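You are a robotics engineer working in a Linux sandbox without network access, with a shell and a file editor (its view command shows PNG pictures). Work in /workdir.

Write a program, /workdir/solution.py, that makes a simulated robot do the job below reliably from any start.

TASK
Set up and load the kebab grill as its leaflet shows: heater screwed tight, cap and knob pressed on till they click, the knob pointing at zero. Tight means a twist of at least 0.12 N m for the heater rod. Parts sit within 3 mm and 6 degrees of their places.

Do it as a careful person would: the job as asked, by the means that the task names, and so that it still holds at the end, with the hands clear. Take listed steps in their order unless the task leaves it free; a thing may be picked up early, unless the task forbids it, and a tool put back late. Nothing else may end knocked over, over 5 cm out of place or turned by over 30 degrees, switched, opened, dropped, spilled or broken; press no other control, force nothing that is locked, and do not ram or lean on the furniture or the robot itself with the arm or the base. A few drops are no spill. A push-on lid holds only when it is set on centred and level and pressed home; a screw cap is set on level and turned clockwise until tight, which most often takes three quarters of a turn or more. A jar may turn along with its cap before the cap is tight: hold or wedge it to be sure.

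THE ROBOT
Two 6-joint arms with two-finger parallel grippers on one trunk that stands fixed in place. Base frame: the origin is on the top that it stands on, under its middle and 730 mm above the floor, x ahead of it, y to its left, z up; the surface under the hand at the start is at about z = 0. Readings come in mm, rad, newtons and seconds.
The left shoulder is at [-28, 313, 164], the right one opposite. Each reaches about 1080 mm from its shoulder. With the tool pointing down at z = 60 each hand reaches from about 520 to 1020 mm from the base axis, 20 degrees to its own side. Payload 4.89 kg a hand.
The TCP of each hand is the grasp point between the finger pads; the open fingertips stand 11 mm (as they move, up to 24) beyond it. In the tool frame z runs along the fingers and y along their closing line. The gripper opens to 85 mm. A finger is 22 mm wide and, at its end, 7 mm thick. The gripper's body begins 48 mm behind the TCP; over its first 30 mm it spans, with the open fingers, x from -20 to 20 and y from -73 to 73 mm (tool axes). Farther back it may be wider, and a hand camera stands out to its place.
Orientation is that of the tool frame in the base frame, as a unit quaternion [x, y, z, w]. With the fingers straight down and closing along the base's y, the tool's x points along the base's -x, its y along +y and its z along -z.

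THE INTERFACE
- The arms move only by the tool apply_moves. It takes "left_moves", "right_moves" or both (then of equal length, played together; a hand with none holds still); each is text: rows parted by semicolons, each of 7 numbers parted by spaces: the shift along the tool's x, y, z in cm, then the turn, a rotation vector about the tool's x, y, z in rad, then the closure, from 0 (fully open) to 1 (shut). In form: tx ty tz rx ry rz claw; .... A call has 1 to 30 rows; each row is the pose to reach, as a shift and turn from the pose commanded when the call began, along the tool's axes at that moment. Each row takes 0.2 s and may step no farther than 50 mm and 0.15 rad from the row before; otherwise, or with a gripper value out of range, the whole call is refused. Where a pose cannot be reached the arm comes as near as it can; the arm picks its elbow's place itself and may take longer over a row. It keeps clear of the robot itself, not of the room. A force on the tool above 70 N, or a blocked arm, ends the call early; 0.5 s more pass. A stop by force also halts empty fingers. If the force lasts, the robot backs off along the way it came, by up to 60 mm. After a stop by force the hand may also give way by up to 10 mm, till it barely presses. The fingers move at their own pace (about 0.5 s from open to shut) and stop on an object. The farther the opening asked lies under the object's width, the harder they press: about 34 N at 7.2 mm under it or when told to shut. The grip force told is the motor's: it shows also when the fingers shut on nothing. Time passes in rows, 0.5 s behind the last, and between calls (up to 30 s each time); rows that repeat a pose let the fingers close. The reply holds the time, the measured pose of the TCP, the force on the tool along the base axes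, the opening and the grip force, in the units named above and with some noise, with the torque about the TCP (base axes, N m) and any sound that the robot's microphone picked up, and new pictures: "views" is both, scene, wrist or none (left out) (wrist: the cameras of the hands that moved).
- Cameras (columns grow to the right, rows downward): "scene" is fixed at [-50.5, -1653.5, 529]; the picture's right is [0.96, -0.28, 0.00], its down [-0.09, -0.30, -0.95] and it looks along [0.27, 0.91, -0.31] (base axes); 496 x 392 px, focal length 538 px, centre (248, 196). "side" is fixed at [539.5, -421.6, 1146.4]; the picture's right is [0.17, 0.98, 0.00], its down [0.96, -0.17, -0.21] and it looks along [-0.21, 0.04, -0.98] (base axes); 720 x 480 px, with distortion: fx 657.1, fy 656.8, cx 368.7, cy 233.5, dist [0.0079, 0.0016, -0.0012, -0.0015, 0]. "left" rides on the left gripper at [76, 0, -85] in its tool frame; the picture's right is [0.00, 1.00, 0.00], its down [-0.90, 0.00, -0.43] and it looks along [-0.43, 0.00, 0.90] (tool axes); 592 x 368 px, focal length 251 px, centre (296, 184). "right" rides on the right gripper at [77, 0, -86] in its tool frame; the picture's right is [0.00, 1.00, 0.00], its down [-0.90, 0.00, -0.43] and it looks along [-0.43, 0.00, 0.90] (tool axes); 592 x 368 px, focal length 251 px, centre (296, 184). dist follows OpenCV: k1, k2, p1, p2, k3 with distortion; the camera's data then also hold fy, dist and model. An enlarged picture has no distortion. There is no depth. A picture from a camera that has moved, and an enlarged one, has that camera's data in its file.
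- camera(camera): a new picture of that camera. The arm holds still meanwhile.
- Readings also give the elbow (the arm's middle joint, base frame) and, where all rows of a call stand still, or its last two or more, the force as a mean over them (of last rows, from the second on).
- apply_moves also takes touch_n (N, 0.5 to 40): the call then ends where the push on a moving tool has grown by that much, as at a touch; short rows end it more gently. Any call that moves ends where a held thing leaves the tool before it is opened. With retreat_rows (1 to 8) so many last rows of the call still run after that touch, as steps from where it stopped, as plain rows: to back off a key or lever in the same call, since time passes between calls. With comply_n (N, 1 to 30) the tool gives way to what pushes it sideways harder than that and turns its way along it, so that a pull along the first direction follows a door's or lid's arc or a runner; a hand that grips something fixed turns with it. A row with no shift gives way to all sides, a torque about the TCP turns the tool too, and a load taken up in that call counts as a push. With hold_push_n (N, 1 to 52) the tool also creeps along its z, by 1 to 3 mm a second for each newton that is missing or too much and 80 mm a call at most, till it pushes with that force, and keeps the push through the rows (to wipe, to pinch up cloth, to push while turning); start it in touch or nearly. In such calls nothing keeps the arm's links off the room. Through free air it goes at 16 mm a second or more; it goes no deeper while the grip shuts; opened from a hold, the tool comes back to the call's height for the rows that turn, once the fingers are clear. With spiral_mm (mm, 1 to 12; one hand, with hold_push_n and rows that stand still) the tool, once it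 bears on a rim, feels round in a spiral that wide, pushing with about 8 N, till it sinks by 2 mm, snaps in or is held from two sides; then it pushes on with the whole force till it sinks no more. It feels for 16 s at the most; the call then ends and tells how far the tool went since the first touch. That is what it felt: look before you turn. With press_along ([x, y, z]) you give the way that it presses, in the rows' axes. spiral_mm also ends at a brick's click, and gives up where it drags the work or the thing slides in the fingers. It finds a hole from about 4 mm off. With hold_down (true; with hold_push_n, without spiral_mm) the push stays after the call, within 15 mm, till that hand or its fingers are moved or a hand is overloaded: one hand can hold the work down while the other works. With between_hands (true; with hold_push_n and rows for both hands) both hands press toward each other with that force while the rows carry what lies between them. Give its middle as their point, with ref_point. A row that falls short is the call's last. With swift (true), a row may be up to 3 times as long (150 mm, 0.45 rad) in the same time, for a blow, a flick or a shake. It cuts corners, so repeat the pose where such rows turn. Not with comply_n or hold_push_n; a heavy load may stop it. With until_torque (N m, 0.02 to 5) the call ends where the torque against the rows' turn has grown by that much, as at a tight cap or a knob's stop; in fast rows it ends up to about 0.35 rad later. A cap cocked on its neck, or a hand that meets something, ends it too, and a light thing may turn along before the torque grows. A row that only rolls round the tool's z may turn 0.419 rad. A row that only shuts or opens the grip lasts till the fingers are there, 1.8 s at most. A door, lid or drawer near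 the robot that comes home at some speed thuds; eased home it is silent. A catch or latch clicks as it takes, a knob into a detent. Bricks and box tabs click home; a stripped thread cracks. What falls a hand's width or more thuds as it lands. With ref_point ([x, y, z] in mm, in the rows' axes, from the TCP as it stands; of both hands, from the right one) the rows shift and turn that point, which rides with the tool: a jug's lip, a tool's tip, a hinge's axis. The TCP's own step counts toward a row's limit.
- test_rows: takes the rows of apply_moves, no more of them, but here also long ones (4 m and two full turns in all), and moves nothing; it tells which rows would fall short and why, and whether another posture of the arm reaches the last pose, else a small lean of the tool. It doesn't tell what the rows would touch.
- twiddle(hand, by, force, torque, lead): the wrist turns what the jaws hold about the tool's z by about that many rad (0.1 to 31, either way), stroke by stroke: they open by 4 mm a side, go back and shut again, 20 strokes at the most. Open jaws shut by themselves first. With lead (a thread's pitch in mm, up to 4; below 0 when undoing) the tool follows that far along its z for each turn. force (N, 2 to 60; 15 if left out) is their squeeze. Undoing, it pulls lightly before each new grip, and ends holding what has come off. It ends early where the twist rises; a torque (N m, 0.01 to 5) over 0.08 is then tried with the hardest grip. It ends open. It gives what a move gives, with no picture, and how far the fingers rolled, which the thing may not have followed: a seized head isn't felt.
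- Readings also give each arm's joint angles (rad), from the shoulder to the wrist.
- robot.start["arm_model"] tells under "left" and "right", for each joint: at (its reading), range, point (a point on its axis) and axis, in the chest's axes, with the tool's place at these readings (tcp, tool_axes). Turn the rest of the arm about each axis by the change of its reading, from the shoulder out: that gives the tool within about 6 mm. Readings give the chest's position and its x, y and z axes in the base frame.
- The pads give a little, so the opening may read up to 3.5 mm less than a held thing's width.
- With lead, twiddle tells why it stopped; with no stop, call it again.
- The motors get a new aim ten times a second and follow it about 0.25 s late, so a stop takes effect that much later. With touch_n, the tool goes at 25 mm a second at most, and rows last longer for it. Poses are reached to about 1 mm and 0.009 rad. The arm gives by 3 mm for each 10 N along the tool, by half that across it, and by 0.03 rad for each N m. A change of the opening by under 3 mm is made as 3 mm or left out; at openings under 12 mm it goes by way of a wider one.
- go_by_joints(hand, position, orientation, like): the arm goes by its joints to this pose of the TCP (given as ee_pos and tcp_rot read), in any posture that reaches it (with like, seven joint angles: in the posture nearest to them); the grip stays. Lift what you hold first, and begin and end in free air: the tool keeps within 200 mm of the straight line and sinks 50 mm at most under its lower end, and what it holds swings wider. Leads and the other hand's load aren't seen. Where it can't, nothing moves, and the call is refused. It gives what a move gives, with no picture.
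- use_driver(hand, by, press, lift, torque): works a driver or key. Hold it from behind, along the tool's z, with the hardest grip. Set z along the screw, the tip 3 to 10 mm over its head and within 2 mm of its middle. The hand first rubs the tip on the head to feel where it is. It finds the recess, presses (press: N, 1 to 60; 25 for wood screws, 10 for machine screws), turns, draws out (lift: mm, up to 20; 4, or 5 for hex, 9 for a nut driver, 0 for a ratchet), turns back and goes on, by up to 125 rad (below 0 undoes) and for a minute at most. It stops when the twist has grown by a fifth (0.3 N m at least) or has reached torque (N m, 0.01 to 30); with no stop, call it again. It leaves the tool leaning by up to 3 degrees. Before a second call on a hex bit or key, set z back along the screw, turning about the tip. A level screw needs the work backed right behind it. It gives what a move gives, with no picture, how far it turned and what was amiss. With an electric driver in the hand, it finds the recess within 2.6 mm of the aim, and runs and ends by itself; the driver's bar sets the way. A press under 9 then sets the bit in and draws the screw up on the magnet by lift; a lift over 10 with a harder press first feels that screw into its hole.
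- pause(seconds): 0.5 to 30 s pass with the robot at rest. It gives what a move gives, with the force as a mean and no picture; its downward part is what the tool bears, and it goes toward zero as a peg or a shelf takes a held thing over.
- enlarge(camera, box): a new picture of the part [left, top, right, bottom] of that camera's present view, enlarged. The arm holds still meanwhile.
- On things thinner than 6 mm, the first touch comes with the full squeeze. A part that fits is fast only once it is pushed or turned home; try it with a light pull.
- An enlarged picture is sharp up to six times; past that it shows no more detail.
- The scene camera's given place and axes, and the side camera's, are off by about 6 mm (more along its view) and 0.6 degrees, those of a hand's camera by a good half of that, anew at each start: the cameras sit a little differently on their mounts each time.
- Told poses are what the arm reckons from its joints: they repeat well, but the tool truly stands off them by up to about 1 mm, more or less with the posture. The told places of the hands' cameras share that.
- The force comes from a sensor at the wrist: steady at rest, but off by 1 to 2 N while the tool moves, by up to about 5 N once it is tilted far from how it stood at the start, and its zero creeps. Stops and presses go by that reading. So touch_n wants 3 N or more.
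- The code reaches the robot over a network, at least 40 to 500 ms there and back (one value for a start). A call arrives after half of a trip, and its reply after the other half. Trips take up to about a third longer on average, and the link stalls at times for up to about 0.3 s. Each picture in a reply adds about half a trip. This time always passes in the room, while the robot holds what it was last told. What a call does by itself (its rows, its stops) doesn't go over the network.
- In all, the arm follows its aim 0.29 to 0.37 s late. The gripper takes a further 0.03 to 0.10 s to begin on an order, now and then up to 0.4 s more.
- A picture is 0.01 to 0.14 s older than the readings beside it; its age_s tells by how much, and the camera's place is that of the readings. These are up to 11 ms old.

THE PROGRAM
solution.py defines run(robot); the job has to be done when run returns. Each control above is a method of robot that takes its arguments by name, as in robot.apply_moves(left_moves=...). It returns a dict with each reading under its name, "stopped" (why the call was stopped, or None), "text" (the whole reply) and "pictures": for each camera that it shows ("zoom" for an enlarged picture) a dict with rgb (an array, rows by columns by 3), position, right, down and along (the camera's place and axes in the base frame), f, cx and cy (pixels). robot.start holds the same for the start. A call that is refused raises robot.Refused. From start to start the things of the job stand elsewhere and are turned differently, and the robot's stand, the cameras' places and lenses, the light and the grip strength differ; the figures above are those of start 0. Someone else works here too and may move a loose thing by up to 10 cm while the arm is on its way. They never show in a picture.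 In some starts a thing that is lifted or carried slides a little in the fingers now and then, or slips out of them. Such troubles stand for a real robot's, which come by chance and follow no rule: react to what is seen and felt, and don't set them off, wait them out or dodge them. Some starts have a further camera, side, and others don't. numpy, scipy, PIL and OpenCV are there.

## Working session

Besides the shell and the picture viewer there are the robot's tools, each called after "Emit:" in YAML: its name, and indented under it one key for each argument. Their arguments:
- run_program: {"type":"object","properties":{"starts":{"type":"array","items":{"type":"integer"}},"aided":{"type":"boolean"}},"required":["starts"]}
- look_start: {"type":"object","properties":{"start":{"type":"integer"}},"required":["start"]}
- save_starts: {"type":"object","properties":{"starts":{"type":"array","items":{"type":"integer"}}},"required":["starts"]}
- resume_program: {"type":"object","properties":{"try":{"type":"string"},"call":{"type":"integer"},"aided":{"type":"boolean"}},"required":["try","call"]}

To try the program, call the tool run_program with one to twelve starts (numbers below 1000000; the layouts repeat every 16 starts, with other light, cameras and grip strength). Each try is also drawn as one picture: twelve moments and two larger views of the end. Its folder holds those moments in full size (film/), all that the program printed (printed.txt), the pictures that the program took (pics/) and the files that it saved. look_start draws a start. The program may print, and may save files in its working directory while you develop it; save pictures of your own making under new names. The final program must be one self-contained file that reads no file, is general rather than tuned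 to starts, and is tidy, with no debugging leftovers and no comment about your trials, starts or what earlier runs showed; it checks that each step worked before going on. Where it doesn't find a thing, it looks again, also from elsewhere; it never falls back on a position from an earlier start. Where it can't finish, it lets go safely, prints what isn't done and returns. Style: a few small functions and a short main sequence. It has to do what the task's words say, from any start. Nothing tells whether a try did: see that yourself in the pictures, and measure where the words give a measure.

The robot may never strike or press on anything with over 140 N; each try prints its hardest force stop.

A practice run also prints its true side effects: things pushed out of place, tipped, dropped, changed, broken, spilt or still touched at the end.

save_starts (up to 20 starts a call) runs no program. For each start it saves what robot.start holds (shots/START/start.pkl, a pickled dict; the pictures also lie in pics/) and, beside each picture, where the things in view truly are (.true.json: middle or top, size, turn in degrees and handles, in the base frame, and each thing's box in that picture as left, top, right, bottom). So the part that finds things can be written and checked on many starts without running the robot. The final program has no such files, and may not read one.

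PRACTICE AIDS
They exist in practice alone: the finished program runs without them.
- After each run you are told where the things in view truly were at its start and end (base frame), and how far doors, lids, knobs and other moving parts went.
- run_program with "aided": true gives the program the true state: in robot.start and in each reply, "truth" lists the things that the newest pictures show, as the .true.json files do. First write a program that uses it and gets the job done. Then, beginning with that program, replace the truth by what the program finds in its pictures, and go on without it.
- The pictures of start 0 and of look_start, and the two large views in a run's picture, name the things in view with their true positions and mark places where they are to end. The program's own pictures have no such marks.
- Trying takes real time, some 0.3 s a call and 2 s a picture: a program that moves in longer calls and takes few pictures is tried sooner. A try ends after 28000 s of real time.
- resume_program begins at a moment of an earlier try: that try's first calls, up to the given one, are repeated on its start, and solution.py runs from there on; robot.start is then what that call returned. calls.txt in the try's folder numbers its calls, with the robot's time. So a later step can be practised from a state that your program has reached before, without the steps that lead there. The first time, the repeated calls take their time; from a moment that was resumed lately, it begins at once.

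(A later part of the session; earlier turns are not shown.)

```bash
cd /workdir; cat src/30_see.py src/35_detect.py
```

```text
# ---------------------------------------------------------------- the parts, and how they look

# Middle and spread of log(red / green), log(blue / green) and log(brightest channel).
COLOURS = {'green': ((-0.55, -0.65, 4.8), (0.3, 0.4, 1.0)), 'purple': ((0.45, 0.33, 5.0), (0.3, 0.2, 1.0)),
           'red': ((0.72, -0.08, 4.8), (0.33, 0.25, 1.0)), 'tan': ((0.16, -0.2, 5.2), (0.15, 0.17, 0.6)),
           'brown': ((0.32, -0.2, 4.7), (0.15, 0.18, 0.6)), 'dark': ((0.0, 0.05, 3.9), (0.17, 0.2, 0.75)),
           'white': ((0.02, -0.03, 5.45), (0.12, 0.16, 0.5)), 'grey': ((-0.02, 0.05, 5.3), (0.12, 0.15, 0.9)),
           'glass': ((-0.06, 0.0, 5.1), (0.18, 0.2, 0.8))}


@dataclass
class Piece:
    """A hollow cylinder along a part's z; `edges` weighs its outline."""
    low: float
    high: float
    outer: float
    inner: float = 0
    colour: str = None
    edges: float = 1
    x: float = 0
    y: float = 0


class Kind:
    """A sort of part."""

    def __init__(self, name, pieces, clear=False):
        self.name, self.pieces, self.clear = name, pieces, clear
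        self.table = np.array([(p.x, p.y, p.low, p.high, p.outer, p.inner) for p in pieces])
        self.length, self.radius = self.table[:, 3].max(), self.table[:, 4].max()
        self.middle = shift(self.length / 2 * Z)

    def hides(self, points, eye):
        """Which points lie behind this part as seen from the eye, all in the part's frame."""
        low, high, outer, inner = self.table[:, 2:].T + np.array([[0.3], [-0.3], [-0.3], [0.3]])
        way = (eye - points)[:, None] + 1e-6
        start = points[:, None, :2] - self.table[:, :2]
        ends = np.clip(np.sort([(z - points[:, 2:]) / way[..., 2] for z in (low, high)], 0), 0, 1)
        nearest = np.clip(-dot(start, way[..., :2]) / dot(way[..., :2], way[..., :2]), *ends)
        radii = [norm(start + t[..., None] * way[..., :2], axis=-1) for t in (nearest, *ends)]
        return ((ends[1] > ends[0]) & (radii[0] < outer) & (np.maximum(*radii[1:]) > inner)).any(1) & (not self.clear)

    def marks(self, eye, density):
        """What the eye should see, as rows of a point, an edge's direction there, a weight and a colour's number.

        Edges have numbers below 0. Seen from aside, a clear part has one for each rim and side, as all have to show.
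        """
        rows, aside = [], abs(unit(eye - at(self.middle))[2]) < 0.7
        groups = -1 - np.arange(4) * (self.clear and aside)
        faint = 0.3 if self.clear and not aside else 1

        def add(piece, radius, angle, z, along, weight, number):
            radius, angle, z = (a.ravel() for a in np.broadcast_arrays(radius, angle, z))
            c, s, one = np.cos(angle), np.sin(angle), np.ones(len(z))
            way = (0 * one, 0 * one, one) if along else (-s, c, 0 * one)
            rows.append(np.stack([piece.x + radius * c, piece.y + radius * s, z, *way, weight * one, number * one], 1))

        for p in self.pieces:
            facing = np.arctan2(eye[1] - p.y, eye[0] - p.x)
            grazing = np.arccos(min(1, p.outer / (np.hypot(eye[0] - p.x, eye[1] - p.y) + 1e-6)))
            count = int((p.high - p.low) * density / 3) + 1
            heights = (p.low + (p.high - p.low) * (np.arange(count) + 0.5) / count)[:, None]
            for radius, (z, weight, group) in product((p.outer, p.inner), zip((p.high, p.low), (1, faint), groups)):
                if radius and p.edges:
                    add(p, radius, circle(int(7 * density * np.sqrt(radius))) + facing, z, False, p.edges * weight, group)
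            for angle, group in zip((facing - grazing, facing + grazing), groups[2:]):
                if p.edges and grazing > 0.5:
                    add(p, p.outer, angle, heights, True, p.edges * min(1, grazing) * faint, group)
            if p.colour:
                number = list(COLOURS).index(p.colour)
                add(p, p.inner + (p.outer - p.inner) * 0.6, circle(8), np.array([[p.low], [p.high]]), False, 1, number)
                if grazing > 0.7 and abs(unit(eye - p.high * Z)[2]) < 0.85:
                    add(p, p.outer, facing + np.array([-0.5, 0, 0.5]), heights, False, 1, number)
        rows = np.vstack(rows)
        return rows[~self.hides(rows[:, :3], eye)]


PLATE, PEG_TOP, SHAFT_OUT = 50, 76, 142
PEGS = 74 * apply(turn(Z, circle(8) + np.pi / 8), X[None])[:, 0]
GRILL = Kind('grill', [Piece(0, 48, 108, colour='red'), Piece(48, PLATE, 105.5, colour='grey'),
                       Piece(PLATE, 61.5, 19.5, 9.6), Piece(0, 32, 37, colour='dark', edges=0, x=-SHAFT_OUT),
                       Piece(32, 41.3, 3, x=-SHAFT_OUT)]
             + [Piece(0, 32, 12, edges=0, x=x - SHAFT_OUT, y=y) for x, y in grid([-26, 26], [-26, 26])]
             + [Piece(PLATE, PEG_TOP, 7.5, 5, x=x, y=y) for x, y, _ in PEGS])
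HEATER = Kind('heater', [Piece(0, 16, 9, edges=0), Piece(16, 27.3, 13.6, colour='white'), Piece(27.3, 112, 10.2),
                         Piece(112, 135.2, 12.8, colour='white'), Piece(135.2, 146, 3.9)])
TUBE = Kind('tube', [Piece(0, 136, 23.2, 20.8, 'glass')], clear=True)
CAP = Kind('cap', [Piece(0, 4.5, 20, edges=0), Piece(4.5, 6, 25.7, 11.1, 'grey'), Piece(6, 23, 11.1, colour='dark')])
CUP = Kind('cup', [Piece(0, 1, 26, 9.3, 'grey', edges=0), Piece(1, 17.5, 26, 24.7), Piece(1, 12, 9.3, 8.2)])
CAP_LEVEL = 184
READY_GRILL = Kind('grill with cap and cups', GRILL.pieces + [
    replace(piece, low=piece.low + z, high=piece.high + z, x=x, y=y)
    for kind, places in ((CAP, [CAP_LEVEL * Z]), (CUP, PEGS + PLATE * Z)) for x, y, z in places for piece in kind.pieces])
KNOB = Kind('knob', [Piece(0, 12.3, 13.9, 3), Piece(12.3, 17, 13.9, edges=0), Piece(17, 17.7, 13.2, colour='grey')])
SKEWER = Kind('skewer', [Piece(0, 3, 1, edges=0), Piece(3, 35, 1.9), Piece(35, 60.5, 13.5, colour='red', edges=0),
                         Piece(60.5, 66.3, 14.6, colour='purple', edges=0.6), Piece(66.3, 84, 12, colour='tan', edges=0),
                         Piece(84, 109, 13.5, colour='red', edges=0), Piece(109, 115, 14.2, colour='green', edges=0.6),
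                         Piece(115, 133, 11, colour='tan', edges=0), Piece(133, 143, 1.9),
                         Piece(143, 178.5, 7.8, colour='brown')])


@dataclass(eq=False)
class Part:
    """A thing on the table or in a hand; `score` tells how well the pictures bore its pose out."""
    kind: Kind
    T: np.ndarray
    score: float = 0
    placed: bool = False
    tries: int = 0

    @property
    def middle(self):
        return at(self.T @ self.kind.middle)

    @property
    def upright(self):
        return self.T[2, 2] > 0.8

    def solids(self):
        t = self.kind.table
        return np.c_[apply(self.T, t[:, :3]), apply(self.T, t[:, [0, 1, 3]]), t[:, 4]]

    def outline(self):
        """Points around the part's two ends."""
        return apply(self.T @ turn(Z, circle(8)), self.kind.radius * X + np.outer([0, self.kind.length], Z)).reshape(-1, 3)

    def spheres(self):
        """Spheres (x, y, z, radius) that about cover the part."""
        length, radius = self.kind.length, min(self.kind.radius, self.kind.length / 2)
        ring = (self.kind.radius - radius) * apply(turn(Z, circle(8)), X[None])[:, 0]
        heights = np.linspace(0.8 * radius, length - 0.8 * radius, int(length / radius * 0.8))
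        centres = np.unique((ring + np.outer(heights, Z)[:, None]).reshape(-1, 3), axis=0)
        return np.c_[apply(self.T, centres), np.full(len(centres), radius + 1)]


def layer(view, number, blur):
    """A view's likeness to a colour, or for number -1 its edges as vectors of twice their angle; last, where it is valid."""
    if (number, blur) not in view.cache:
        if blur:
            image = cv2.GaussianBlur(layer(view, number, 0), (0, 0), blur)
        else:
            logs = np.log(cv2.GaussianBlur(view.rgb.astype(np.float32), (0, 0), 0.8) + 8)
            if number < 0:
                gx, gy = (cv2.Scharr(logs, -1, *order) / 32 for order in ((1, 0), (0, 1)))
                doubled = np.stack([dot(gx, gx) - dot(gy, gy), 2 * dot(gx, gy)], -1) / 3
                size = norm(doubled, axis=-1, keepdims=True) ** 0.5 + 1e-6
                image = doubled / (size * (size + 0.04))
            else:
                middle, spread = list(COLOURS.values())[number]
                shade = np.dstack([logs[..., ::2] - logs[..., 1:2], logs.max(-1)])
                image = np.exp(-(((shade - middle) / spread) ** 2).sum(-1, keepdims=True) / 2)
            image = (np.dstack([image, np.ones_like(view.hidden)]) * (1 - view.hidden[..., None])).astype(np.float32)
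        view.cache[number, blur] = image
    return view.cache[number, blur]


class Match:
    """Tells how well the views bear out poses near a part's own; `blur` is the tolerance in mm."""

    def __init__(self, part, views, blur, others=(), density=1.0):
        self.terms, self.density, self.lines = [], density, [np.zeros((1, 6))]
        for view in (v for v in views if v.depth(part.middle) > 20):
            marks = part.kind.marks(apply(inv(part.T), at(view.T)[None])[0], density)
            for other in others:
                if segment_distance(other.middle[None], part.middle, at(view.T))[0] < 150:
                    local = apply(inv(other.T), np.vstack([apply(part.T, marks[:, :3]), at(view.T)]))
                    marks = marks[~other.kind.hides(local[:-1], local[-1])]
            points, ways = apply(part.T, marks[:, :3]), marks[:, 3:6] @ part.T[:3, :3].T
            self.lines.append(np.c_[points, unit(np.cross(ways, points - at(view.T)))][marks[:, 7] < 0])
            sigma = 1.5 ** round(np.log(max(blur * view.f / view.depth(part.middle), 0.6)) / np.log(1.5))
            u, v = unit(view.project(points + ways) - view.project(points)).T
            doubled = np.c_[v * v - u * u, -2 * u * v] * np.sqrt(1 + sigma ** 2 / 4)
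            for number in np.unique(marks[:, 7]).astype(int):
                k = marks[:, 7] == number
                self.terms.append((view, layer(view, max(number, -1), sigma), number, marks[k], doubled[k] if number < 0 else 1))

    def __call__(self, poses):
        sums = {}
        for view, image, number, marks, gains in self.terms:
            values = sample(image, view.project(apply(poses, marks[:, :3])))
            sums[number] = sums.get(number, 0) + np.stack([dot(values[..., :-1], gains), values[..., -1]]) @ marks[:, 6]
        means = {number: s[0] / (s[1] + (20 if number < 0 else 2) * self.density) for number, s in sums.items()}
        edges = [np.logaddexp(0, 40 * mean) / 40 for number, mean in means.items() if number < 0] or [np.zeros(len(poses))]
        colours = [mean for number, mean in means.items() if number >= 0] or [0.5]
        return np.prod(edges, 0) ** (1 / len(edges)) * (0.3 + np.mean(colours, 0))

    def stiffness(self, frame):
        """How far the edges move in the views, squared, for small shifts and turns along a frame's axes."""
        lines = np.vstack(self.lines)
        across = lines[:, 3:] @ frame[:3, :3]
        moves = np.c_[across, np.cross(apply(inv(frame), lines[:, :3]), across)]
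        return moves.T @ moves / len(moves)


def refine(part, views, reach, swing, others=(), free=(1, 1, 1, 1, 1, 0), frame=None, rounds=4, sharp=0.35):
    """Fits a part to the views, from up to `reach` mm and `swing` rad off, along the free axes of a frame."""
    frame = part.T @ part.kind.middle if frame is None else frame
    scale, mean = np.multiply(free, [reach] * 3 + [swing] * 3), np.zeros(6)

    def poses(steps):
        return frame @ shift(steps[..., :3] * scale[:3]) @ turn(steps[..., 3:] * scale[3:]) @ inv(frame) @ part.T

    for k, blur in enumerate(np.geomspace(max(reach / 3, 0.6), sharp, rounds)):
        match = Match(Part(part.kind, poses(mean)), views, blur, others)
        stiffness = match.stiffness(frame) * np.outer(scale, scale) / (blur * (1 if k else 2)) ** 2
        spread = np.linalg.cholesky(inv(stiffness + 2 * np.eye(6)))
        for _ in range(4):
            steps = np.vstack([mean, mean + rng.normal(size=(80 if k else 160, 6)) @ spread.T])
            best = steps[np.argsort(0.003 * dot(steps, steps) - match(poses(steps)))[:10]]
            spread = np.linalg.cholesky(0.5 * (best - mean).T @ (best - mean) / len(best) + 0.3 * spread @ spread.T)
            mean = best.mean(0)
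    fitted = Part(part.kind, poses(mean))
    fitted.score = Match(fitted, views, sharp, others)(fitted.T[None])[0]
    return fitted


def views_of(point, views, most=4):
    """The views that show a point most nearly head on."""
    shown = [v for v in views if v.depth(point) > 0 and sample(v.hidden, v.project(point[None]), 1)[0] == 0]
    return sorted(shown, key=lambda v: norm(point - at(v.T)) / np.sqrt(v.f))[:most]


def search(kind, attitudes, spots, views, count, step=3.0):
    """The most likely poses of a kind, among these attitudes at the table's spots."""
    found = []
    tiles = np.floor(spots[:, :2] / 90)
    for tile in np.unique(tiles, axis=0):
        places = spots[(tiles == tile).all(1)]
        near = views_of(places.mean(0) + at(attitudes[0] @ kind.middle) * Z, views, 4)
        for attitude in attitudes if len(near) >= min(len(views), 2) else ():
            poses = shift(places) @ attitude
            scores = Match(Part(kind, shift(places.mean(0)) @ attitude), near, step * 0.55, density=0.5)(poses)
            found += [Part(kind, poses[k], scores[k]) for k in np.argsort(-scores)[:12]]
    return distinct(found, max(kind.radius, 15))[:count]


def distinct(parts, gap):
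    """The best of each group of parts that lie within a gap of each other."""
    kept, middles = [], np.zeros((0, 3))
    for part in sorted(parts, key=lambda p: -p.score):
        if (norm(middles - part.middle, axis=1) > gap).all():
            kept, middles = kept + [part], np.vstack([middles, part.middle])
    return kept


def mount_error(views, grill):
    """How a hand's camera sits on its mount, from where its views show the grill's pegs."""
    marks = PEGS + PEG_TOP * Z
    fits = [refine(grill, [view], 12, 0.04, free=np.ones(6), rounds=7) for view in views]
    seen = [(view, apply(inv(view.T) @ fit.T, marks)) for view, fit in zip(views, fits) if fit.score > 0.25]
    if len(seen) < 4:
        raise Trouble('the grill did not show well enough to calibrate on')

    def misses(p):
        pegs = apply(grill.T @ shift(p[6:8] @ [X, Y]) @ turn(Z, p[8] / 100), marks)
        cameras = [view.told @ shift(p[:3]) @ turn(p[3:6] / 600) for view, _ in seen]
        sights = [unit(apply(inv(camera), pegs)) - unit(local) for camera, (_, local) in zip(cameras, seen)]
        return np.r_[300 * np.ravel(sights), p[:6] / 8]

    p = least_squares(misses, np.zeros(9), loss='soft_l1', f_scale=0.5).x
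    return shift(p[:3]) @ turn(p[3:6] / 600)


# How many there are of each kind, and the least score that counts as seeing one, in the order of their claims.
STOCK = {CAP: (1, 0.36), HEATER: (1, 0.3), KNOB: (1, 0.38), CUP: (8, 0.27), TUBE: (1, 0.15), SKEWER: (8, 0.15)}


def lying(kind, count):
    return shift(kind.radius * Z) @ turn(Z, circle(count)) @ turn(Y, np.pi / 2) @ inv(kind.middle)


def attitudes_of(kind):
    """The ways in which a kind may rest, in groups from the most likely on."""
    standing, over = [np.eye(4)], [shift(kind.length * Z) @ DOWN]
    if kind is SKEWER:
        pitch, yaw = grid([0, 0.35], circle(24)).T
        return [turn(Z, yaw) @ turn(Y, np.pi / 2 - pitch) @ shift(-112 * Z)]
    return {HEATER: [standing, lying(kind, 32)], TUBE: [standing, lying(kind, 36)[:18]],
            KNOB: [standing, lying(kind, 16)[:8]]}.get(kind, [standing, over])


def spots_for(kind, views, box):
    """Where to search in a box (two corners), and how far apart; a skewer is searched for by its green ring."""
    step = 5 if kind is TUBE else 3
    spots = grid(*(np.arange(*ends, step) for ends in np.transpose(box)), [15, 35, 55] if kind is SKEWER else [5])
    if kind is not SKEWER:
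        return spots, step
    green = np.sort([sample(layer(view, 0, 0.6), view.project(spots))[:, 0] for view in views], 0)
    return spots[green[-2] > 0.27], step


def overlap(part, others):
    pairs = [pair for other in others for pair in ((part, other), (other, part))]
    return any(cylinder_distance(a.middle[None], b.solids())[0] < 4 for a, b in pairs)


def detect(kind, views, box, known, wanted, credit):
    """Up to `wanted` parts of a kind that the views show within a box, besides the known things."""
    for view in views:
        view.hide([part for part in known if kind in (TUBE, KNOB) and part.kind is not GRILL])
    spots, step = spots_for(kind, views, box)
    found, fits = [], []
    for attitudes in attitudes_of(kind) if len(spots) else ():
        if sum(part.score > 1.25 * STOCK[kind][1] for part in found) < wanted:
            rough = [part for part in search(kind, attitudes, spots, views, 100, step) if not overlap(part, known)]
            for part in sorted(rough, key=lambda p: -p.score * credit(p))[:3 * wanted + 5]:
                fits.append(refine(part, views_of(part.middle, views), 9, 0.25 if kind in (SKEWER, CUP) else 0.08, known))
                fits[-1].score *= credit(fits[-1])
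            found = []
            for part in sorted(fits, key=lambda p: -p.score):
                if part.score > STOCK[kind][1] and not overlap(part, known + found):
                    found.append(part)
    for view in views:
        view.hide(())
    return found[:wanted]


def mark_angle(T, views):
    """The direction of the red mark on a knob at T, about its z; None if no mark shows."""
    plan = grid(*[np.arange(-10.4, 10.5, 0.2)] * 2)
    plan = plan[norm(plan, axis=1) < 10.5]
    face = apply(T, np.c_[plan, np.full(len(plan), KNOB.length + 1)])
    ways = []
    for view in (view for view in views if unit(at(view.T) - face[0]) @ axis_of(T) > 0.3):
        logs = np.log(sample(view.rgb, view.project(face)) + 8.0)
        red = logs[:, 0] - logs[:, 1] - np.median(logs[:, 0] - logs[:, 1])
        mark = plan[red > max(0.3, np.percentile(red, 98) / 2)]
        if 300 < len(mark) < 1300:
            way = np.linalg.eigh(np.cov(mark.T))[1][:, 1]
            ways.append(way * np.sign(way @ mark.mean(0)))
    return np.arctan2(*np.sum(ways, 0)[::-1]) if ways else None
```

```bash
cd /workdir; cat src/40_arm.py src/50_world.py
```

```text
# ---------------------------------------------------------------- the room and the arms

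class Relief:
    """Heights over a grid of cells, and the distance from them."""

    def __init__(self, heights, corner, cell, reach):
        self.heights, self.corner, self.cell = heights, np.r_[corner, 0], cell
        levels = np.arange(0, heights.max() + reach + cell, cell)
        flat = np.stack([cv2.distanceTransform(np.uint8(heights < z), cv2.DIST_L2, 5) for z in levels])
        flat = np.minimum(flat, reach / cell + 1) ** 2
        squared = flat.copy()
        for k in range(1, int(reach / cell) + 1):
            np.minimum(squared[k:], flat[:-k] + k * k, out=squared[k:])
        self.field = np.moveaxis((np.sqrt(squared) - 0.5) * cell, 0, -1)
        self.reach = reach

    def distance(self, points):
        cells = np.moveaxis((points - self.corner) / self.cell, -1, 0)
        distance = ndimage.map_coordinates(self.field, cells, order=1, cval=self.reach)
        return np.where(distance < self.reach - self.cell, distance, 1e3)

    def height(self, points):
        cells = np.moveaxis((points - self.corner)[..., :2] / self.cell, -1, 0)
        return ndimage.map_coordinates(self.heights, cells, order=0, cval=1e3)


class Arm:
    """One arm: its state, its camera, and its moves; `grasp` is the held part's pose in the tool's frame."""

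    def __init__(self, world, side):
        self.world, self.side = world, side
        self.mount = np.eye(4)
        self.held, self.grasp, self.width = None, np.eye(4), 0
        self.closure, self.strength, self.bumps = 0.0, 50, []
        self.base = SHOULDER * MIRROR[side]

    def read(self, name):
        return np.array(self.world.readings[f'{self.side}_{name}'])

    @property
    def T(self):
        return pose(Rotation.from_quat(self.read('tcp_rot')).as_matrix(), self.read('ee_pos'))

    @property
    def q(self):
        return np.delete(self.read('joint angles'), 2)

    @property
    def other(self):
        return next(arm for arm in self.world.arms if arm is not self)

    def spheres(self):
        centres, radii, _ = link_spheres(skeleton(self.side, self.q)[0])
        hand = hand_spheres(self.read('opening'))
        foot = [(*self.base[:2], z, 74) for z in (0, 50, 100, 164)]
        return np.vstack([foot, np.c_[centres, radii + 4], np.c_[apply(self.T, hand[:, :3]), hand[:, 3]]])

    def cylinders(self, q):
        links, tool = skeleton(self.side, q)
        links.append((at(tool) - 110 * axis_of(tool), at(tool) - 10 * axis_of(tool), 100))
        links[2:] = [(a, b, r + 35) for a, b, r in links[2:]]
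        return np.array([cylinder(a - 0.6 * r * unit(b - a), b + 0.6 * r * unit(b - a), r) for a, b, r in links])

    def yaw_towards(self, point):
        x, y, _ = (point - self.base) * MIRROR[self.side]
        return np.arctan2(y, x)

    def yaw_range(self, yaw, solids):
        """How far the shoulder can turn either way from a yaw before it meets one of the solids."""
        q = np.outer(np.arange(-2.9, 2.9, 0.05), np.eye(6)[0])
        centres, radii, numbers = link_spheres(skeleton(self.side, q)[0])
        blocked = q[(cylinder_distance(centres, solids) - radii)[:, numbers == 1].min(1) < 5, 0]
        return blocked[blocked < yaw].max(initial=-3), blocked[blocked >= yaw].min(initial=3)

    def resting(self):
        """Joint angles that keep the arm up, with its shoulder turned off the table as far as there is room."""
        options = np.array([[yaw, -0.4, 0.9, 0.5, np.pi / 2, yaw] for yaw in (1.5, 1.1, 0.7, 0.3, -0.1, -0.9, -1.3, -2.2)])
        low, high = self.yaw_range(self.q[0], self.world.solids())
        room = self.clearance(options, self.world.obstacles(self, np.zeros((0, 7))), 85)
        return options[np.argmax(np.minimum(room, 10) + 1e4 * ((low < options[:, 0]) & (options[:, 0] < high)))]

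    def rest(self):
        if np.abs(self.q - self.resting()).max() > 0.1:
            self.travel(self.resting())

    def gaps(self, q, distance, opening=None):
        """How far the spheres of arm, hand and load keep from the robot and from `distance`, and their radii.

        With an opening given, the hand counts as empty."""
        hand = hand_spheres(self.read('opening') if opening is None else opening)
        load = Part(self.held.kind, self.grasp).spheres() if self.held and opening is None else np.zeros((0, 4))
        load[:, 3] += 0.08 * norm(load[:, :3], axis=1)
        links, tool = skeleton(self.side, q)
        centres, radii, numbers = link_spheres(links)
        centres = np.concatenate([centres, apply(tool, hand[:, :3]), apply(tool, load[:, :3])], 1)
        radii, numbers = np.r_[radii, hand[:, 3], load[:, 3]], np.r_[numbers, [8] * len(hand), [9] * len(load)]
        gaps, own = distance(centres), numbers < 9
        gaps = np.minimum(gaps, np.where(own & (numbers >= 4), cylinder_distance(centres, FEET), np.inf))
        for k, first, keep_out in ((0, 4, 8), (1, 5, 20), (2, 5, 20), (4, 7, 0)):
            a, b, r = links[k]
            gaps = np.minimum(gaps, np.where(numbers >= first, segment_distance(centres, a, b) - r - keep_out * own, np.inf))
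        head = (at(tool) - TOOL * axis_of(tool) - self.base) * MIRROR[self.side]
        gaps[:, 3] = np.minimum(gaps[:, 3], head[:, 0] * np.cos(q[:, 0]) + head[:, 1] * np.sin(q[:, 0]) + 20)
        return gaps - radii - np.clip(radii / 6 - 1, 0, 5), radii

    def clearance(self, q, distance, opening=None):
        q = np.reshape(q, (-1, 6))
        return np.where(np.isfinite(q).all(1), self.gaps(np.nan_to_num(q), distance, opening)[0].min(1), -1e3)

    def move(self, targets, **options):
        """Plays tool poses as rows; the grip stays as self.closure says."""
        steps = inv(self.T) @ np.asarray(targets)
        return self.play(np.c_[at(steps) / 10, rotvec(steps)], **options)

    def play(self, rows, **options):
        text = ';'.join(' '.join(f'{v:.4f}' for v in (*row, self.closure)) for row in rows)
        return self.world.call('apply_moves', **{f'{self.side}_moves': text}, **options)

    def follow(self, path, speed=32):
        """Goes along a path of joint angles, easing in and out."""
        for start, end in zip(path, path[1:]):
            tools = skeleton(self.side, np.linspace(start, end, 40))[1]
            steps = inv(tools[:-1]) @ tools[1:]
            pace = max(norm(at(steps), axis=1).max() / speed, norm(rotvec(steps), axis=1).max() / 0.12)
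            count = int(39 * max(pace, np.abs(end - start).max() / 39 / 0.14)) + 3
            weights = np.minimum(np.minimum(np.arange(count) + 1, np.arange(count, 0, -1)) / 2.5, 1)
            tools = skeleton(self.side, start + (end - start) * (np.cumsum(weights) / weights.sum())[:, None])[1]
            for rows in np.array_split(tools, (count + 29) // 30):
                reply = self.move(rows)
                if reply['stopped'] or norm(at(self.T) - at(rows[-1])) > 12:
                    raise Trouble(f"the {self.side} arm was held up: {reply['stopped']}")

    def route(self, goal, distance, margin=12):
        """A path of joint angles to the goal that keeps clear: straight, over the top, or by two random trees."""
        start = self.q
        if np.isnan(goal).any():
            raise Trouble(f'the {self.side} arm does not reach there')
        ends = [np.minimum(gaps, max(gaps.min(), 2)) - 1 for gaps in self.gaps(np.array([start, goal]), distance)[0]]

        def free(a, b):
            if np.isnan(b).any():
                return False
            q = np.linspace(a, b, int(np.abs(b - a) @ (700, 700, 600, 400, 400, 200) / 15) + 2)
            near = [gaps + 50 * np.abs(q - end).max(1, keepdims=True) for gaps, end in zip(ends, (start, goal))]
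            least = np.minimum(margin, np.minimum(*near))
            return all((self.gaps(q[k::4], distance)[0] >= least[k::4]).all() for k in range(min(4, len(q))))

        trees = [[(start,)], [(goal,)]]
        for tree, rise in product(trees, (50, 110, 180)):
            q = joints_for(self.side, shift(rise * Z) @ skeleton(self.side, tree[0][0])[1])
            tree += [tree[-1] + (q,)] if free(tree[-1][-1], q) else []
        pairs = sorted(product(*trees), key=lambda pair: len(pair[0]) + len(pair[1]))
        path = next((a + b[::-1] for a, b in pairs if free(a[-1], b[-1])), None)
        for k in range(1200):
            if path:
                break
            grown, other = trees[k % 2], trees[1 - k % 2]
            aim = np.clip(start + (goal - start) * rng.random() + rng.normal(size=6) * (0.4 + k / 600), *LIMITS.T)
            branch = min(grown, key=lambda b: norm(b[-1] - aim))
            q = branch[-1] + (aim - branch[-1]) * min(1, rng.uniform(0.15, 0.8) / norm(aim - branch[-1]))
            if free(branch[-1], q):
                grown.append(branch + (q,))
                meeting = min(other, key=lambda b: norm(b[-1] - q))
                if free(q, meeting[-1]):
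                    path = (grown[-1] + meeting[::-1])[::-1 if k % 2 else 1]
        if not path:
            raise Trouble(f'no free way for the {self.side} arm')
        short = [0]
        while short[-1] < len(path) - 1:
            i = short[-1]
            short.append(next(j for j in range(len(path) - 1, i, -1) if j == i + 1 or free(path[i], path[j])))
        return [path[i] for i in short]

    def travel(self, goal):
        self.follow(self.route(goal, self.world.obstacles(self, self.other.cylinders(self.other.q))))

    def glide(self, target, step=20, **options):
        """Moves the tool in a straight line."""
        whole = inv(self.T) @ target
        count = int(max(norm(at(whole)) / step, norm(rotvec(whole)) / 0.08)) + 1
        share = np.linspace(0, 1, min(count, 30) + 1)[1:, None]
        return self.play(share * np.r_[at(whole) / 10, rotvec(whole)], **options)

    def grip(self, opening):
        closure, self.closure = self.closure, float(np.clip(1 - opening / 85, 0, 1))
        if closure != self.closure:
            self.play(np.zeros((1, 6)))

    def close_on(self, width, force):
        """Shuts the grip on a thing in stages, so that the fingers meet it slowly."""
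        for opening in (width + 5, width + 1.7):
            if self.read('opening') > opening + 2.5:
                self.grip(opening)
        self.grip(width - 7.2 * force / self.strength)
        self.width = width

    def holding(self):
        """The held part, where it is now."""
        return Part(self.held.kind, self.T @ self.grasp)

    def photo(self, points=None, least=0):
        """A view from the hand's camera: all of it, or enlarged around some points, to a field at least so wide."""
        self.world.call('pause', seconds=0.5)
        if points is None:
            picture = self.world.call('camera', camera=self.side)['pictures'][self.side]
        else:
            wide = self.world.wide[self.side]
            local = apply(inv(self.T @ CAMERA @ self.mount), np.reshape(points, (-1, 3)))
            size = np.array(wide['rgb'].shape[1::-1])
            pixels = np.clip((wide['cx'], wide['cy']) + wide['f'] * local[:, :2] / np.maximum(local[:, 2:], 1), 0, size)
            share = max(*(np.ptp(pixels, axis=0) / size * 1.15), least * wide['f'] / local[:, 2].mean() / size[0])
            half = size * np.clip(share, 1 / 6, 1) / 2
            centre = np.clip((pixels.min(0) + pixels.max(0)) / 2, half, size - half)
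            box = np.r_[centre - half, centre + half].round().astype(int).tolist()
            picture = self.world.call('enlarge', camera=self.side, box=box)['pictures']['zoom']
        return View(picture, self, self.world.robot_spheres())


class World:
    """The robot, and all that it knows of the table: the parts, the room's relief, and the finer one of the ground."""
    CORNER, SIZE, UNSEEN, BOARD = np.array([-300, -1500]), np.array([1100, 2600]), 300, 10

    def __init__(self, robot):
        self.robot, self.readings = robot, dict(robot.start)
        self.wide = dict(robot.start['pictures'])
        self.left, self.right = self.arms = [Arm(self, 'left'), Arm(self, 'right')]
        self.grill, self.parts, self.lost, self.mirages = None, [], [], []
        self.searches = 0
        self.bounds, self.sill = np.array([[-420, -1300], [720, 560]], float), np.zeros((0, 7))
        self.ground = np.full(self.SIZE // 4, np.nan)
        self.scan([])

    def call(self, name, **arguments):
        try:
            reply = getattr(self.robot, name)(**arguments)
        except self.robot.Refused as refusal:
            raise Trouble(f'{name} was refused: {refusal}')
        self.readings.update(reply)
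        return reply

    def all(self, kind):
        return [part for part in self.parts if part.kind is kind]

    def loose(self, kind):
        return [part for part in self.all(kind) if not part.placed]

    def besides(self, part):
        return [other for other in self.parts if other is not part]

    def lose(self, part):
        """Strikes off a part that is no longer where it was thought to be."""
        self.parts.remove(part)
        self.lost.append(part)

    def solids(self):
        standing = [part for part in self.parts if all(part is not arm.held for arm in self.arms)]
        return np.vstack([MAST, self.sill] + [part.solids() for part in standing])

    def robot_spheres(self):
        mast = [(*(c[:3] + (c[3:6] - c[:3]) * t), c[6] + 3) for c in MAST[:3]
                for t in np.linspace(0, 1, int(norm(c[3:6] - c[:3]) / 25))]
        return np.vstack([mast] + [arm.spheres() for arm in self.arms])

    def unknown(self, points, gap):
        """Which points lie on none of the known parts."""
        result = np.ones(len(points), bool)
        for part in self.parts:
            near = np.flatnonzero(norm(points - part.middle, axis=1) < part.kind.length / 2 + 2 * part.kind.radius + 40)
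            result[near] &= cylinder_distance(points[near], part.solids()) > gap * (1 + part.kind.clear)
        return result

    def scan(self, pairs):
        """Maps the table from pairs of views from high up; a point counts if more pairs bear it out than see through it."""
        scans = [(a, levelled(stereo(a, b, middle, 0.4 * a.depth(middle), a.depth(middle) + 80))) for a, b, middle in pairs]
        self.points = np.vstack([np.zeros((0, 3))] + [off_robot(surface[::3], view) for view, surface in scans])
        self.votes = sum((agreement(self.points, *scan) for scan in scans), np.zeros(len(self.points)))
        self.map_room()

    def map_room(self):
        """Builds the reliefs of all that is not a known part; what no view has reached counts as high."""
        self.points[~self.unknown(self.points, 14), 2] = 0
        cells = self.SIZE // 10
        heights = height_map(self.points[self.votes >= 2], self.CORNER, cells, 10, 0.75, 3)
        places = self.CORNER + 10 * grid(*map(np.arange, cells)).reshape(*cells, 2)
        self.seen = ndimage.binary_fill_holes(ndimage.binary_closing(np.isfinite(heights), iterations=2))
        far = np.min([norm(places - arm.base[:2], axis=-1) for arm in self.arms], 0) > 300
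        heights = ndimage.grey_opening(np.nan_to_num(heights), 2)
        heights[~self.seen & far & (places[..., 0] > 250)] = self.UNSEEN
        close = ndimage.map_coordinates(np.isfinite(self.ground), np.indices(cells) * 2.5, order=0)
        self.room = Relief(np.where(heights > np.where(close, 70, 20), heights, -1), self.CORNER, 10, 100)
        ground = np.minimum(np.nan_to_num(self.ground), 80)
        self.floor = Relief(np.select([ground < 5.5, ground < 17], [-1, self.BOARD], ground), self.CORNER, 4, 24)

    def scan_closely(self, a, b, middle):
        """Takes the ground's heights around a point from two close views, and corrects the room's by them."""
        surface = stereo(a, b, middle, 0.5 * a.depth(middle), (a.depth(middle) + middle[2]) * 1.2)
        tall = self.points[:, 2] > 15
        self.votes[tall] += 2 * np.minimum(agreement(self.points[tall], a, surface), 0)
        surface = off_robot(surface[::2], a)
        shown, heights = (height_map(points, self.CORNER, self.ground.shape, 4, 0.4, 4)
                          for points in (surface, surface[self.unknown(surface, 6)]))
        nearest = ndimage.distance_transform_edt(np.isnan(heights), return_distances=False, return_indices=True)
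        around = np.minimum(ndimage.minimum_filter(heights[tuple(nearest)], 7), self.BOARD)
        filled = np.where(np.isnan(heights), around, heights)
        shown = ndimage.binary_fill_holes(ndimage.binary_closing(np.isfinite(shown), iterations=3))
        self.ground = np.where(ndimage.binary_erosion(shown, iterations=2), ndimage.median_filter(filled, 3), self.ground)
        self.map_room()

    def obstacles(self, arm, other=None):
        """The distance function of all that an arm has to keep clear of; the other arm rests unless it is given."""
        solids = np.vstack([self.solids(), arm.other.cylinders(arm.other.resting()) if other is None else other])
        low = solids[:, [2, 5]].max(1) + solids[:, 6] < 200

        def distance(points):
            inside = np.minimum(points[..., :2] - self.bounds[0], self.bounds[1] - points[..., :2]).min(-1)
            gaps = np.min([inside, points[..., 2], cylinder_distance(points, solids[~low]), self.room.distance(points)], 0)
            near = points[..., 2] < 290
            gaps[near] = np.min([gaps[near], cylinder_distance(points[near], solids[low]), self.floor.distance(points[near])], 0)
            return gaps
        return distance

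    def credit(self, part):
        """How far the room's relief speaks for a part: it stands clear of other things, and shows there if it is tall."""
        if sum(overlap(part, [mirage]) for mirage in self.mirages if mirage.kind is part.kind) > 1:
            return 0
        ring = apply(turn(Z, circle(24)), X[None])[:, 0]
        around, rim = (self.room.height(part.middle + (part.kind.radius + more) * ring) for more in (25, -4))
        crowded = (around > 60).mean() > 0.35
        missing = part.kind is TUBE and part.upright and not (np.abs(rim - 140) < 30).any()
        return 0.5 if crowded or missing else 1

    def take_stock(self, kinds, views, box):
        for kind in kinds:
            missing = STOCK[kind][0] - len(self.all(kind))
            self.parts += detect(kind, views, box, self.parts, missing, self.credit) if missing else []
            self.map_room()

    def stations(self, arm, middle, distance, base, wish):
        """Pairs of joint angles from which an arm's camera sees a point, with their costs."""
        angles = grid(rad([0, 18, 36]), circle(8), circle(12))
        angles = angles[(angles[:, 0] > 0) | (angles[:, 1] == 0)]
        sights = turn(Z, angles[:, 1]) @ turn(Y, angles[:, 0]) @ turn(Z, angles[:, 2] - angles[:, 1]) @ DOWN
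        tools = [shift(middle) @ sights @ shift([s * base / 2, 0, -distance]) @ turn(X, -rad(11)) @ inv(CAMERA)
                 for s in (-1, 1)]
        q = joints_for(arm.side, np.stack(tools, 1))
        cost = wish(sights) + 0.5 * np.abs(q[:, 0] - arm.q) @ (1, 1, 1, 0.5, 0.5, 0.3)
        low, high = arm.yaw_range(arm.q[0], self.solids())
        usable = (np.abs(q[:, 0] - q[:, 1]).max(1) < 0.7) & (low < q[:, 0, 0]) & (q[:, 0, 0] < high)
        return [(cost[k], arm, q[k]) for k in np.flatnonzero(usable)]

    def look(self, middle, distance, widths, arms=None, base=60, wish=lambda sights: 12 * (1 + sights[:, 2, 2])):
        """Views of a point from a hand's camera, from one place or from two that lie `base` apart."""
        arms = arms or self.arms
        clear = {arm: self.obstacles(arm) for arm in arms}
        options = [(cost + more / 30, arm, q) for arm in arms for more in (0, 70, 160)
                   for cost, arm, q in self.stations(arm, middle, distance + more, base, wish)]
        for _, arm, q in sorted(options, key=lambda option: option[0]):
            if self.in_sight(arm, q, middle) and arm.clearance(q, clear[arm], 85).min() > 12:
                break
        else:
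            raise Trouble('no place to look from')
        if len(self.parts) > 1:
            arm.other.rest()
        arm.grip(85)
        arm.travel(q[0])
        views = [arm.photo(middle, width) if width else arm.photo() for width in widths]
        if base:
            arm.follow([arm.q, q[1]])
            views += [arm.photo(middle, width) if width else arm.photo() for width in widths]
        return views

    def in_sight(self, arm, q, middle):
        links, tools = skeleton(arm.side, q)
        line = middle + (at(tools @ CAMERA)[:, None] - middle) * np.linspace(0.2, 0.9, 12)[:, None]
        tall = [p.solids() for p in self.parts if p.upright and norm((p.middle - middle)[:2]) > 20 and p.kind.length > 100]
        solids = np.vstack([MAST, arm.other.cylinders(arm.other.resting())] + tall)
        return min(cylinder_distance(line, solids).min(), *((segment_distance(line, a, b) - r).min() for a, b, r in links[:6])) > 12

    def fence_in(self):
        """Bounds the arms' room by the walls and the window sill, which show too poorly to be mapped."""
        x, y, _ = at(self.grill.T)
        self.bounds[1] = x + 345, max(y + 900, 540)
        self.sill = cylinder((x + 355, y - 1500, 255), (x + 355, y + 1500, 255), 60)[None]

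    def move_grill(self, T):
        """Notes the grill's new pose, for it and for what sits on it."""
        change = T @ inv(self.grill.T)
        for part in self.parts:
            part.T = change @ part.T if part.placed else part.T


def off_robot(points, view):
    """The points that do not lie on the robot as it stood for a view."""
    for *centre, radius in view.robot[view.robot[:, 2] - view.robot[:, 3] < World.UNSEEN]:
        points = points[norm(points - centre, axis=1) > radius + 15]
    return points[points[:, 2] > -15]
```

```bash
cd /workdir; cat src/55_survey.py src/60_plan.py
```

```text
# ---------------------------------------------------------------- taking stock

def find_grill(world):
    """Raises both hands and finds the grill in what they see, from other places if need be."""
    for arm in world.arms:
        arm.glide(shift(100 * Z) @ arm.T, 30)
        arm.grip(0)
        arm.strength = arm.read('gripper_force')
        note('strength',arm.strength)
        arm.grip(85)
    for more in (0, 0.4, -0.4):
        for arm in world.arms:
            arm.travel(np.array([arm.q[0] + more, 0.05, 0.9, 0.95, np.pi / 2, arm.q[0] + more]))
        views = [arm.photo() for arm in world.arms]
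        spots = grid(np.arange(200, 560, 8), np.arange(-800, 400, 8), [0])
        fits = [refine(p, views, 12, 0.08, free=(1, 1, 0, 0, 0, 1)) for view in views for p in search(GRILL, [np.eye(4)], spots, [view], 2, 8)]
        world.grill = max(fits, key=lambda fit: fit.score)
        if world.grill.score > 0.14:
            world.grill.placed = True
            world.parts = [world.grill]
            world.fence_in()
            return
    raise Trouble('the grill was not found')


def calibrate(world, arm):
    """Finds how an arm's camera sits on its mount, from views of the grill from all round."""
    views, middle = [], at(world.grill.T) + PLATE * Z
    for k in range(5):
        wanted = turn(Z, 2.5 * k) @ turn(Y, rad(20)) @ turn(Z, -1.25 * k) @ DOWN
        views += world.look(middle, 230 + 110 * (k % 2), [390], [arm], 0,
                            lambda sights: 12 * norm(rotvec(inv(wanted) @ sights), axis=1))
    arm.mount = mount_error(views, world.grill)
    return views


def usual_box(world, kind):
    """Where a kind is likely to lie: the skewers right of the grill, the other parts left of it."""
    y = world.grill.middle[1]
    return [(0, y - 600), (640, y + 200)] if kind is SKEWER else [(-40, y + 40), (690, y + 620)]


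def survey(world):
    """Maps the table, calibrates both cameras and takes stock of the parts."""
    find_grill(world)
    pairs, y = [], world.grill.middle[1]
    for offset in (390, 130, -130, -390):
        arm = world.left if offset > 0 and y < -300 else world.right
        if arm is world.right:
            world.left.rest()
        middle = np.array([330, y + offset, 0])
        views = world.look(middle, 560, [None, 780], [arm], 70, lambda s: 12 * (1 + s[:, 2, 2]) + 8 * (1 - abs(s[:, 0, 0])))
        pairs += [(*views[::2], middle), (*views[1::2], middle)]
    views = [view for pair in pairs for view in pair[:2]]
    world.scan(pairs)
    world.take_stock(list(STOCK)[:-1], views, usual_box(world, CUP))
    close = calibrate(world, world.right) + calibrate(world, world.left)
    for view in views + close:
        view.T = view.told @ getattr(world, view.side).mount
    world.grill.T = refine(world.grill, close, 10, 0.05, free=(1, 1, 0, 0, 0, 1), rounds=6).T
    world.parts = [world.grill]
    world.scan(pairs)
    for kind in STOCK:
        world.take_stock([kind], views, usual_box(world, kind))
    return views


# ---------------------------------------------------------------- planning a part's way

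@dataclass
class Hold:
    """A family of grips across a part's axis; in each list the best comes first."""
    width: float                # between the pads
    levels: tuple               # how far along the part the pads reach
    tilts: tuple                # of the tool against the part, in degrees; above 0 the camera is low
    beyond: tuple = (11.5,)     # how far the pads reach past the part's axis
    play: tuple = (16,)         # how much wider than the part the hand opens
    cost: float = 0

    def styles(self):
        """Rows of level, tilt, beyond, play, width and cost."""
        choices = self.levels, rad(self.tilts), self.beyond, self.play
        costs = self.cost + grid(*(np.arange(len(values)) for values in choices)) @ (0.2, 0.4, 0.5, 1)
        return np.c_[grid(*choices), np.full(len(costs), self.width), costs]


@dataclass
class Handling:
    """How a kind is seated; the first hold is the one for that, the others only serve to move it."""
    seats: np.ndarray           # in the grill's frame
    mouth: float                # how far above its seat the part meets the grill
    force: float                # of the grip
    holds: list


ACROSS, BACKWARDS = (90, -90, 65, -65), (115, -115, 135, -135)
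HANDLING = {
    HEATER: Handling(shift([PLATE * Z]), 12, 50, [
        Hold(25.6, (116,), (0, 20, -20, 45, -45)), Hold(25.6, (112,), ACROSS, (9, 6)), Hold(20.4, (65, 40), ACROSS, (9, 6))]),
    TUBE: Handling(shift([PLATE * Z]), 146, 35, [
        Hold(46.4, (106,), (0, 20, -20, 45, -45, 55), (13,)), Hold(46.4, (57, 85, 25), ACROSS + BACKWARDS, (12, 7), (16, 8))]),
    CAP: Handling(shift([CAP_LEVEL * Z]), 12, 50, [
        Hold(22.2, (8,), (0, 15, -15, 30, -30)), Hold(22.2, (8,), (45, -45, 65, -65), (9,))]),
    CUP: Handling(shift(PEGS + PLATE * Z), 26, 28, [
        Hold(52, (8,), (12, 20, 0, 30, -20, -35), play=(14, 8)), Hold(52, (4,), (45, -45, 60, -60), (9,), (14, 8))]),
    SKEWER: Handling(shift(PEGS + PLATE * Z), 26, 22, [
        Hold(16, (145,), (40, 34), (12, 9.5), (14, 7)), Hold(16, (145, 155), ACROSS, (11, 8), (14, 7)),
        Hold(28.8, (75, 60, 90, 45, 102), ACROSS + BACKWARDS[:2], (11, 7, 4), (12, 6), 1)]),
    KNOB: Handling(shift([32.5 * Z - SHAFT_OUT * X]), 10, 50, [
        Hold(28, (4,), (0, 15, -15, 30, -30, 45, -45, 60, -60), (10.5,), (16, 8)), Hold(28, (-2,), ACROSS, (10, 6, 3), (16, 8))])}
RISE, CUP_DROP = 75, 11


@dataclass
class Leg:
    """One carry: the arm, the tool's pose in the part's frame, the openings on and around it, and the part's goal."""
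    cost: float
    arm: Arm
    grip: np.ndarray
    width: float
    opening: float
    goal: np.ndarray


class Grips:
    """Some ways to hold a part: `poses` of the tool in the part's frame, by style and by spin around the part."""

    def __init__(self, styles):
        level, tilt, beyond, play, self.widths, self.costs = styles.T
        sin, cos = np.sin(tilt), np.cos(tilt)
        tips = np.c_[np.sign(tilt) * (beyond - 11 * np.abs(cos)), 0 * tilt, level + 11 * np.abs(sin) * np.sign(cos)]
        poses = shift(tips) @ DOWN @ turn(Y, -tilt) @ shift(np.outer(-fingertip(self.widths), Z))
        self.styles, self.poses, self.openings = styles, turn(Z, circle(24)) @ poses[:, None], self.widths + play

    def rate(self, world, arm, T, top):
        """The cost of each grip for a part at T, for a hand that comes down from `top` above; infinite where it cannot."""
        tools = T @ self.poses
        rises = np.r_[0, 12, np.linspace(30, top, int(top / 35) + 1)]
        reach = shift(np.outer(fingertip(self.widths) - fingertip(self.openings), Z))
        q = joints_for(arm.side, shift(np.outer(rises, Z))[:, None, None] @ tools @ reach[:, None])
        low, high = arm.yaw_range(arm.yaw_towards(world.grill.middle), world.solids())
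        usable = (np.abs(np.diff(q, axis=0)).max((0, 3)) < 0.5) & (tools[..., 2, 2] < 0.1) & (np.abs(tools[..., 2, 1]) < 0.55)
        usable &= (low < q[0, ..., 0]) & (q[0, ..., 0] < high)
        strain = (((q[0] - LIMITS.mean(1)) / np.ptp(LIMITS, axis=1) * 2) ** 4).sum(-1)
        costs = np.where(usable, 2 * strain + self.costs[:, None], np.inf)
        for tool in arm.bumps:
            costs += 8 * (norm(tools - tool, axis=-2)[..., 1:] < (0.4, 0.3, 15)).all(-1)
        distance = world.obstacles(arm)
        for level, opening in product(q, np.unique(self.openings)):
            chosen = np.isfinite(costs) & (self.openings == opening)[:, None]
            gaps, radii = arm.gaps(level[chosen], distance, opening)
            crowding = np.exp(-np.maximum(gaps, 0) / (2 + 0.25 * radii)) @ np.sqrt(radii) / 12
            costs[chosen] += np.where(gaps.min(1) > 0.3, crowding, np.inf)
        return costs

    def rate_all(self, world, T, top=RISE):
        return np.stack([self.rate(world, arm, T, top) for arm in world.arms])

    def leg(self, world, start, end, goal, keyed=False):
        """The cheapest carry, from the costs at its two ends; a keyed part may not spin at its goal."""
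        totals = start + (end if keyed else end.min(-1, keepdims=True))
        arm, style, spin = np.unravel_index(totals.argmin(), totals.shape)
        more = 0 if keyed else circle(24)[end[arm, style].argmin()] - circle(24)[spin]
        return Leg(totals.min(), world.arms[arm], self.poses[style, spin], self.widths[style], self.openings[style],
                   goal @ turn(Z, more))


def hover_height(kind):
    return HANDLING[kind].mouth + 22


def seat_costs(world, kind, seat):
    """The grips with which a kind is seated, and their costs at a seat."""
    grips, drop = Grips(HANDLING[kind].holds[0].styles()), CUP_DROP if kind is CUP else 0
    return grips, grips.rate_all(world, shift(drop * Z) @ seat, max(hover_height(kind), RISE))


def direct_leg(world, part, seat):
    grips, end = seat_costs(world, part.kind, seat)
    return grips.leg(world, grips.rate_all(world, part.T), end, seat, part.kind is KNOB)


def free_places(world, part):
    """Poses in which a part could be put down on level ground, well clear of all else, roughly the nearest first."""
    kind, middle = part.kind, world.grill.middle
    attitudes = [] if kind in (SKEWER, HEATER) else list(turn(Z, circle(12 if kind in (KNOB, TUBE) else 1)))
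    attitudes += list(lying(kind, 12)) if kind in (SKEWER, HEATER) or kind in (KNOB, TUBE) and not part.upright else []
    spots = grid(np.arange(130, 560, 30), middle[1] + np.arange(-540, 560, 30), [0])
    poses = (shift(spots)[:, None] @ np.array(attitudes)).reshape(-1, 4, 4)
    spheres = Part(kind, np.eye(4)).spheres()
    centres = apply(poses, spheres[:, :3])
    rim = (centres[:, :, None] + (spheres[0, 3] + 8) * apply(turn(Z, circle(4)), X[None])[:, 0]).reshape(len(poses), -1, 3)
    heights = np.maximum(np.maximum(world.floor.height(rim), world.room.height(rim)), 0)
    others = np.vstack([MAST, FEET] + [other.solids() for other in world.besides(part)])
    level = np.flatnonzero((np.ptp(heights, axis=1) < 1) & (heights[:, 0] <= world.BOARD))
    level = level[cylinder_distance(centres[level], others).min(1) > spheres[0, 3] + 20]
    poses = shift(np.outer(heights[level, 0], Z)) @ poses[level]
    unsure = ~np.isfinite(world.ground[tuple(np.moveaxis((rim[level, :, :2] - world.CORNER) / 4, -1, 0).astype(int))]).all(1)
    way = norm(at(poses @ kind.middle) - part.middle, axis=1) + norm(at(poses @ kind.middle) - middle, axis=1)
    return poses[np.argsort(way + 400 * unsure + 400 * rng.random(len(way)))]


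def relay_leg(world, part, seat):
    """The cheapest carry to a free place from where the part can be taken to its seat."""
    seating, end = seat_costs(world, part.kind, seat)
    moving = Grips(np.vstack([hold.styles() for hold in HANDLING[part.kind].holds]))
    start = moving.rate_all(world, part.T)
    best = np.argsort(start.min((0, 2)))[:16]
    moving, start, legs = Grips(moving.styles[best]), start[:, best], []
    for place in free_places(world, part)[:150] if np.isfinite(start).any() and np.isfinite(end).any() else ():
        place = place if place[2, 2] > 0.5 else pointing(axis_of(place), at(place))
        second = seating.leg(world, seating.rate_all(world, place), end, seat, part.kind is KNOB)
        if second.cost < np.inf:
            first = moving.leg(world, start, moving.rate_all(world, place), place, part.kind is KNOB)
            first.cost += second.cost
            legs += [first] if first.cost < np.inf else []
        if len(legs) >= 10:
            break
    if not legs:
        raise Trouble(f'no way to move the {part.kind.name}')
    return min(legs, key=lambda leg: leg.cost)


def burden(world, part):
    """How much of the other loose parts lies on top of a part."""
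    solids = part.solids()
    points = np.linspace(solids[:, :3], solids[:, 3:6], 4)[None] + np.outer([12, 24, 36], Z)[:, None, None]
    others = np.vstack([MAST] + [other.solids() for other in world.besides(part) if not other.placed])
    return (cylinder_distance(points, others) < 0.5 * solids[:, 6] + 1).any(0).sum()
```

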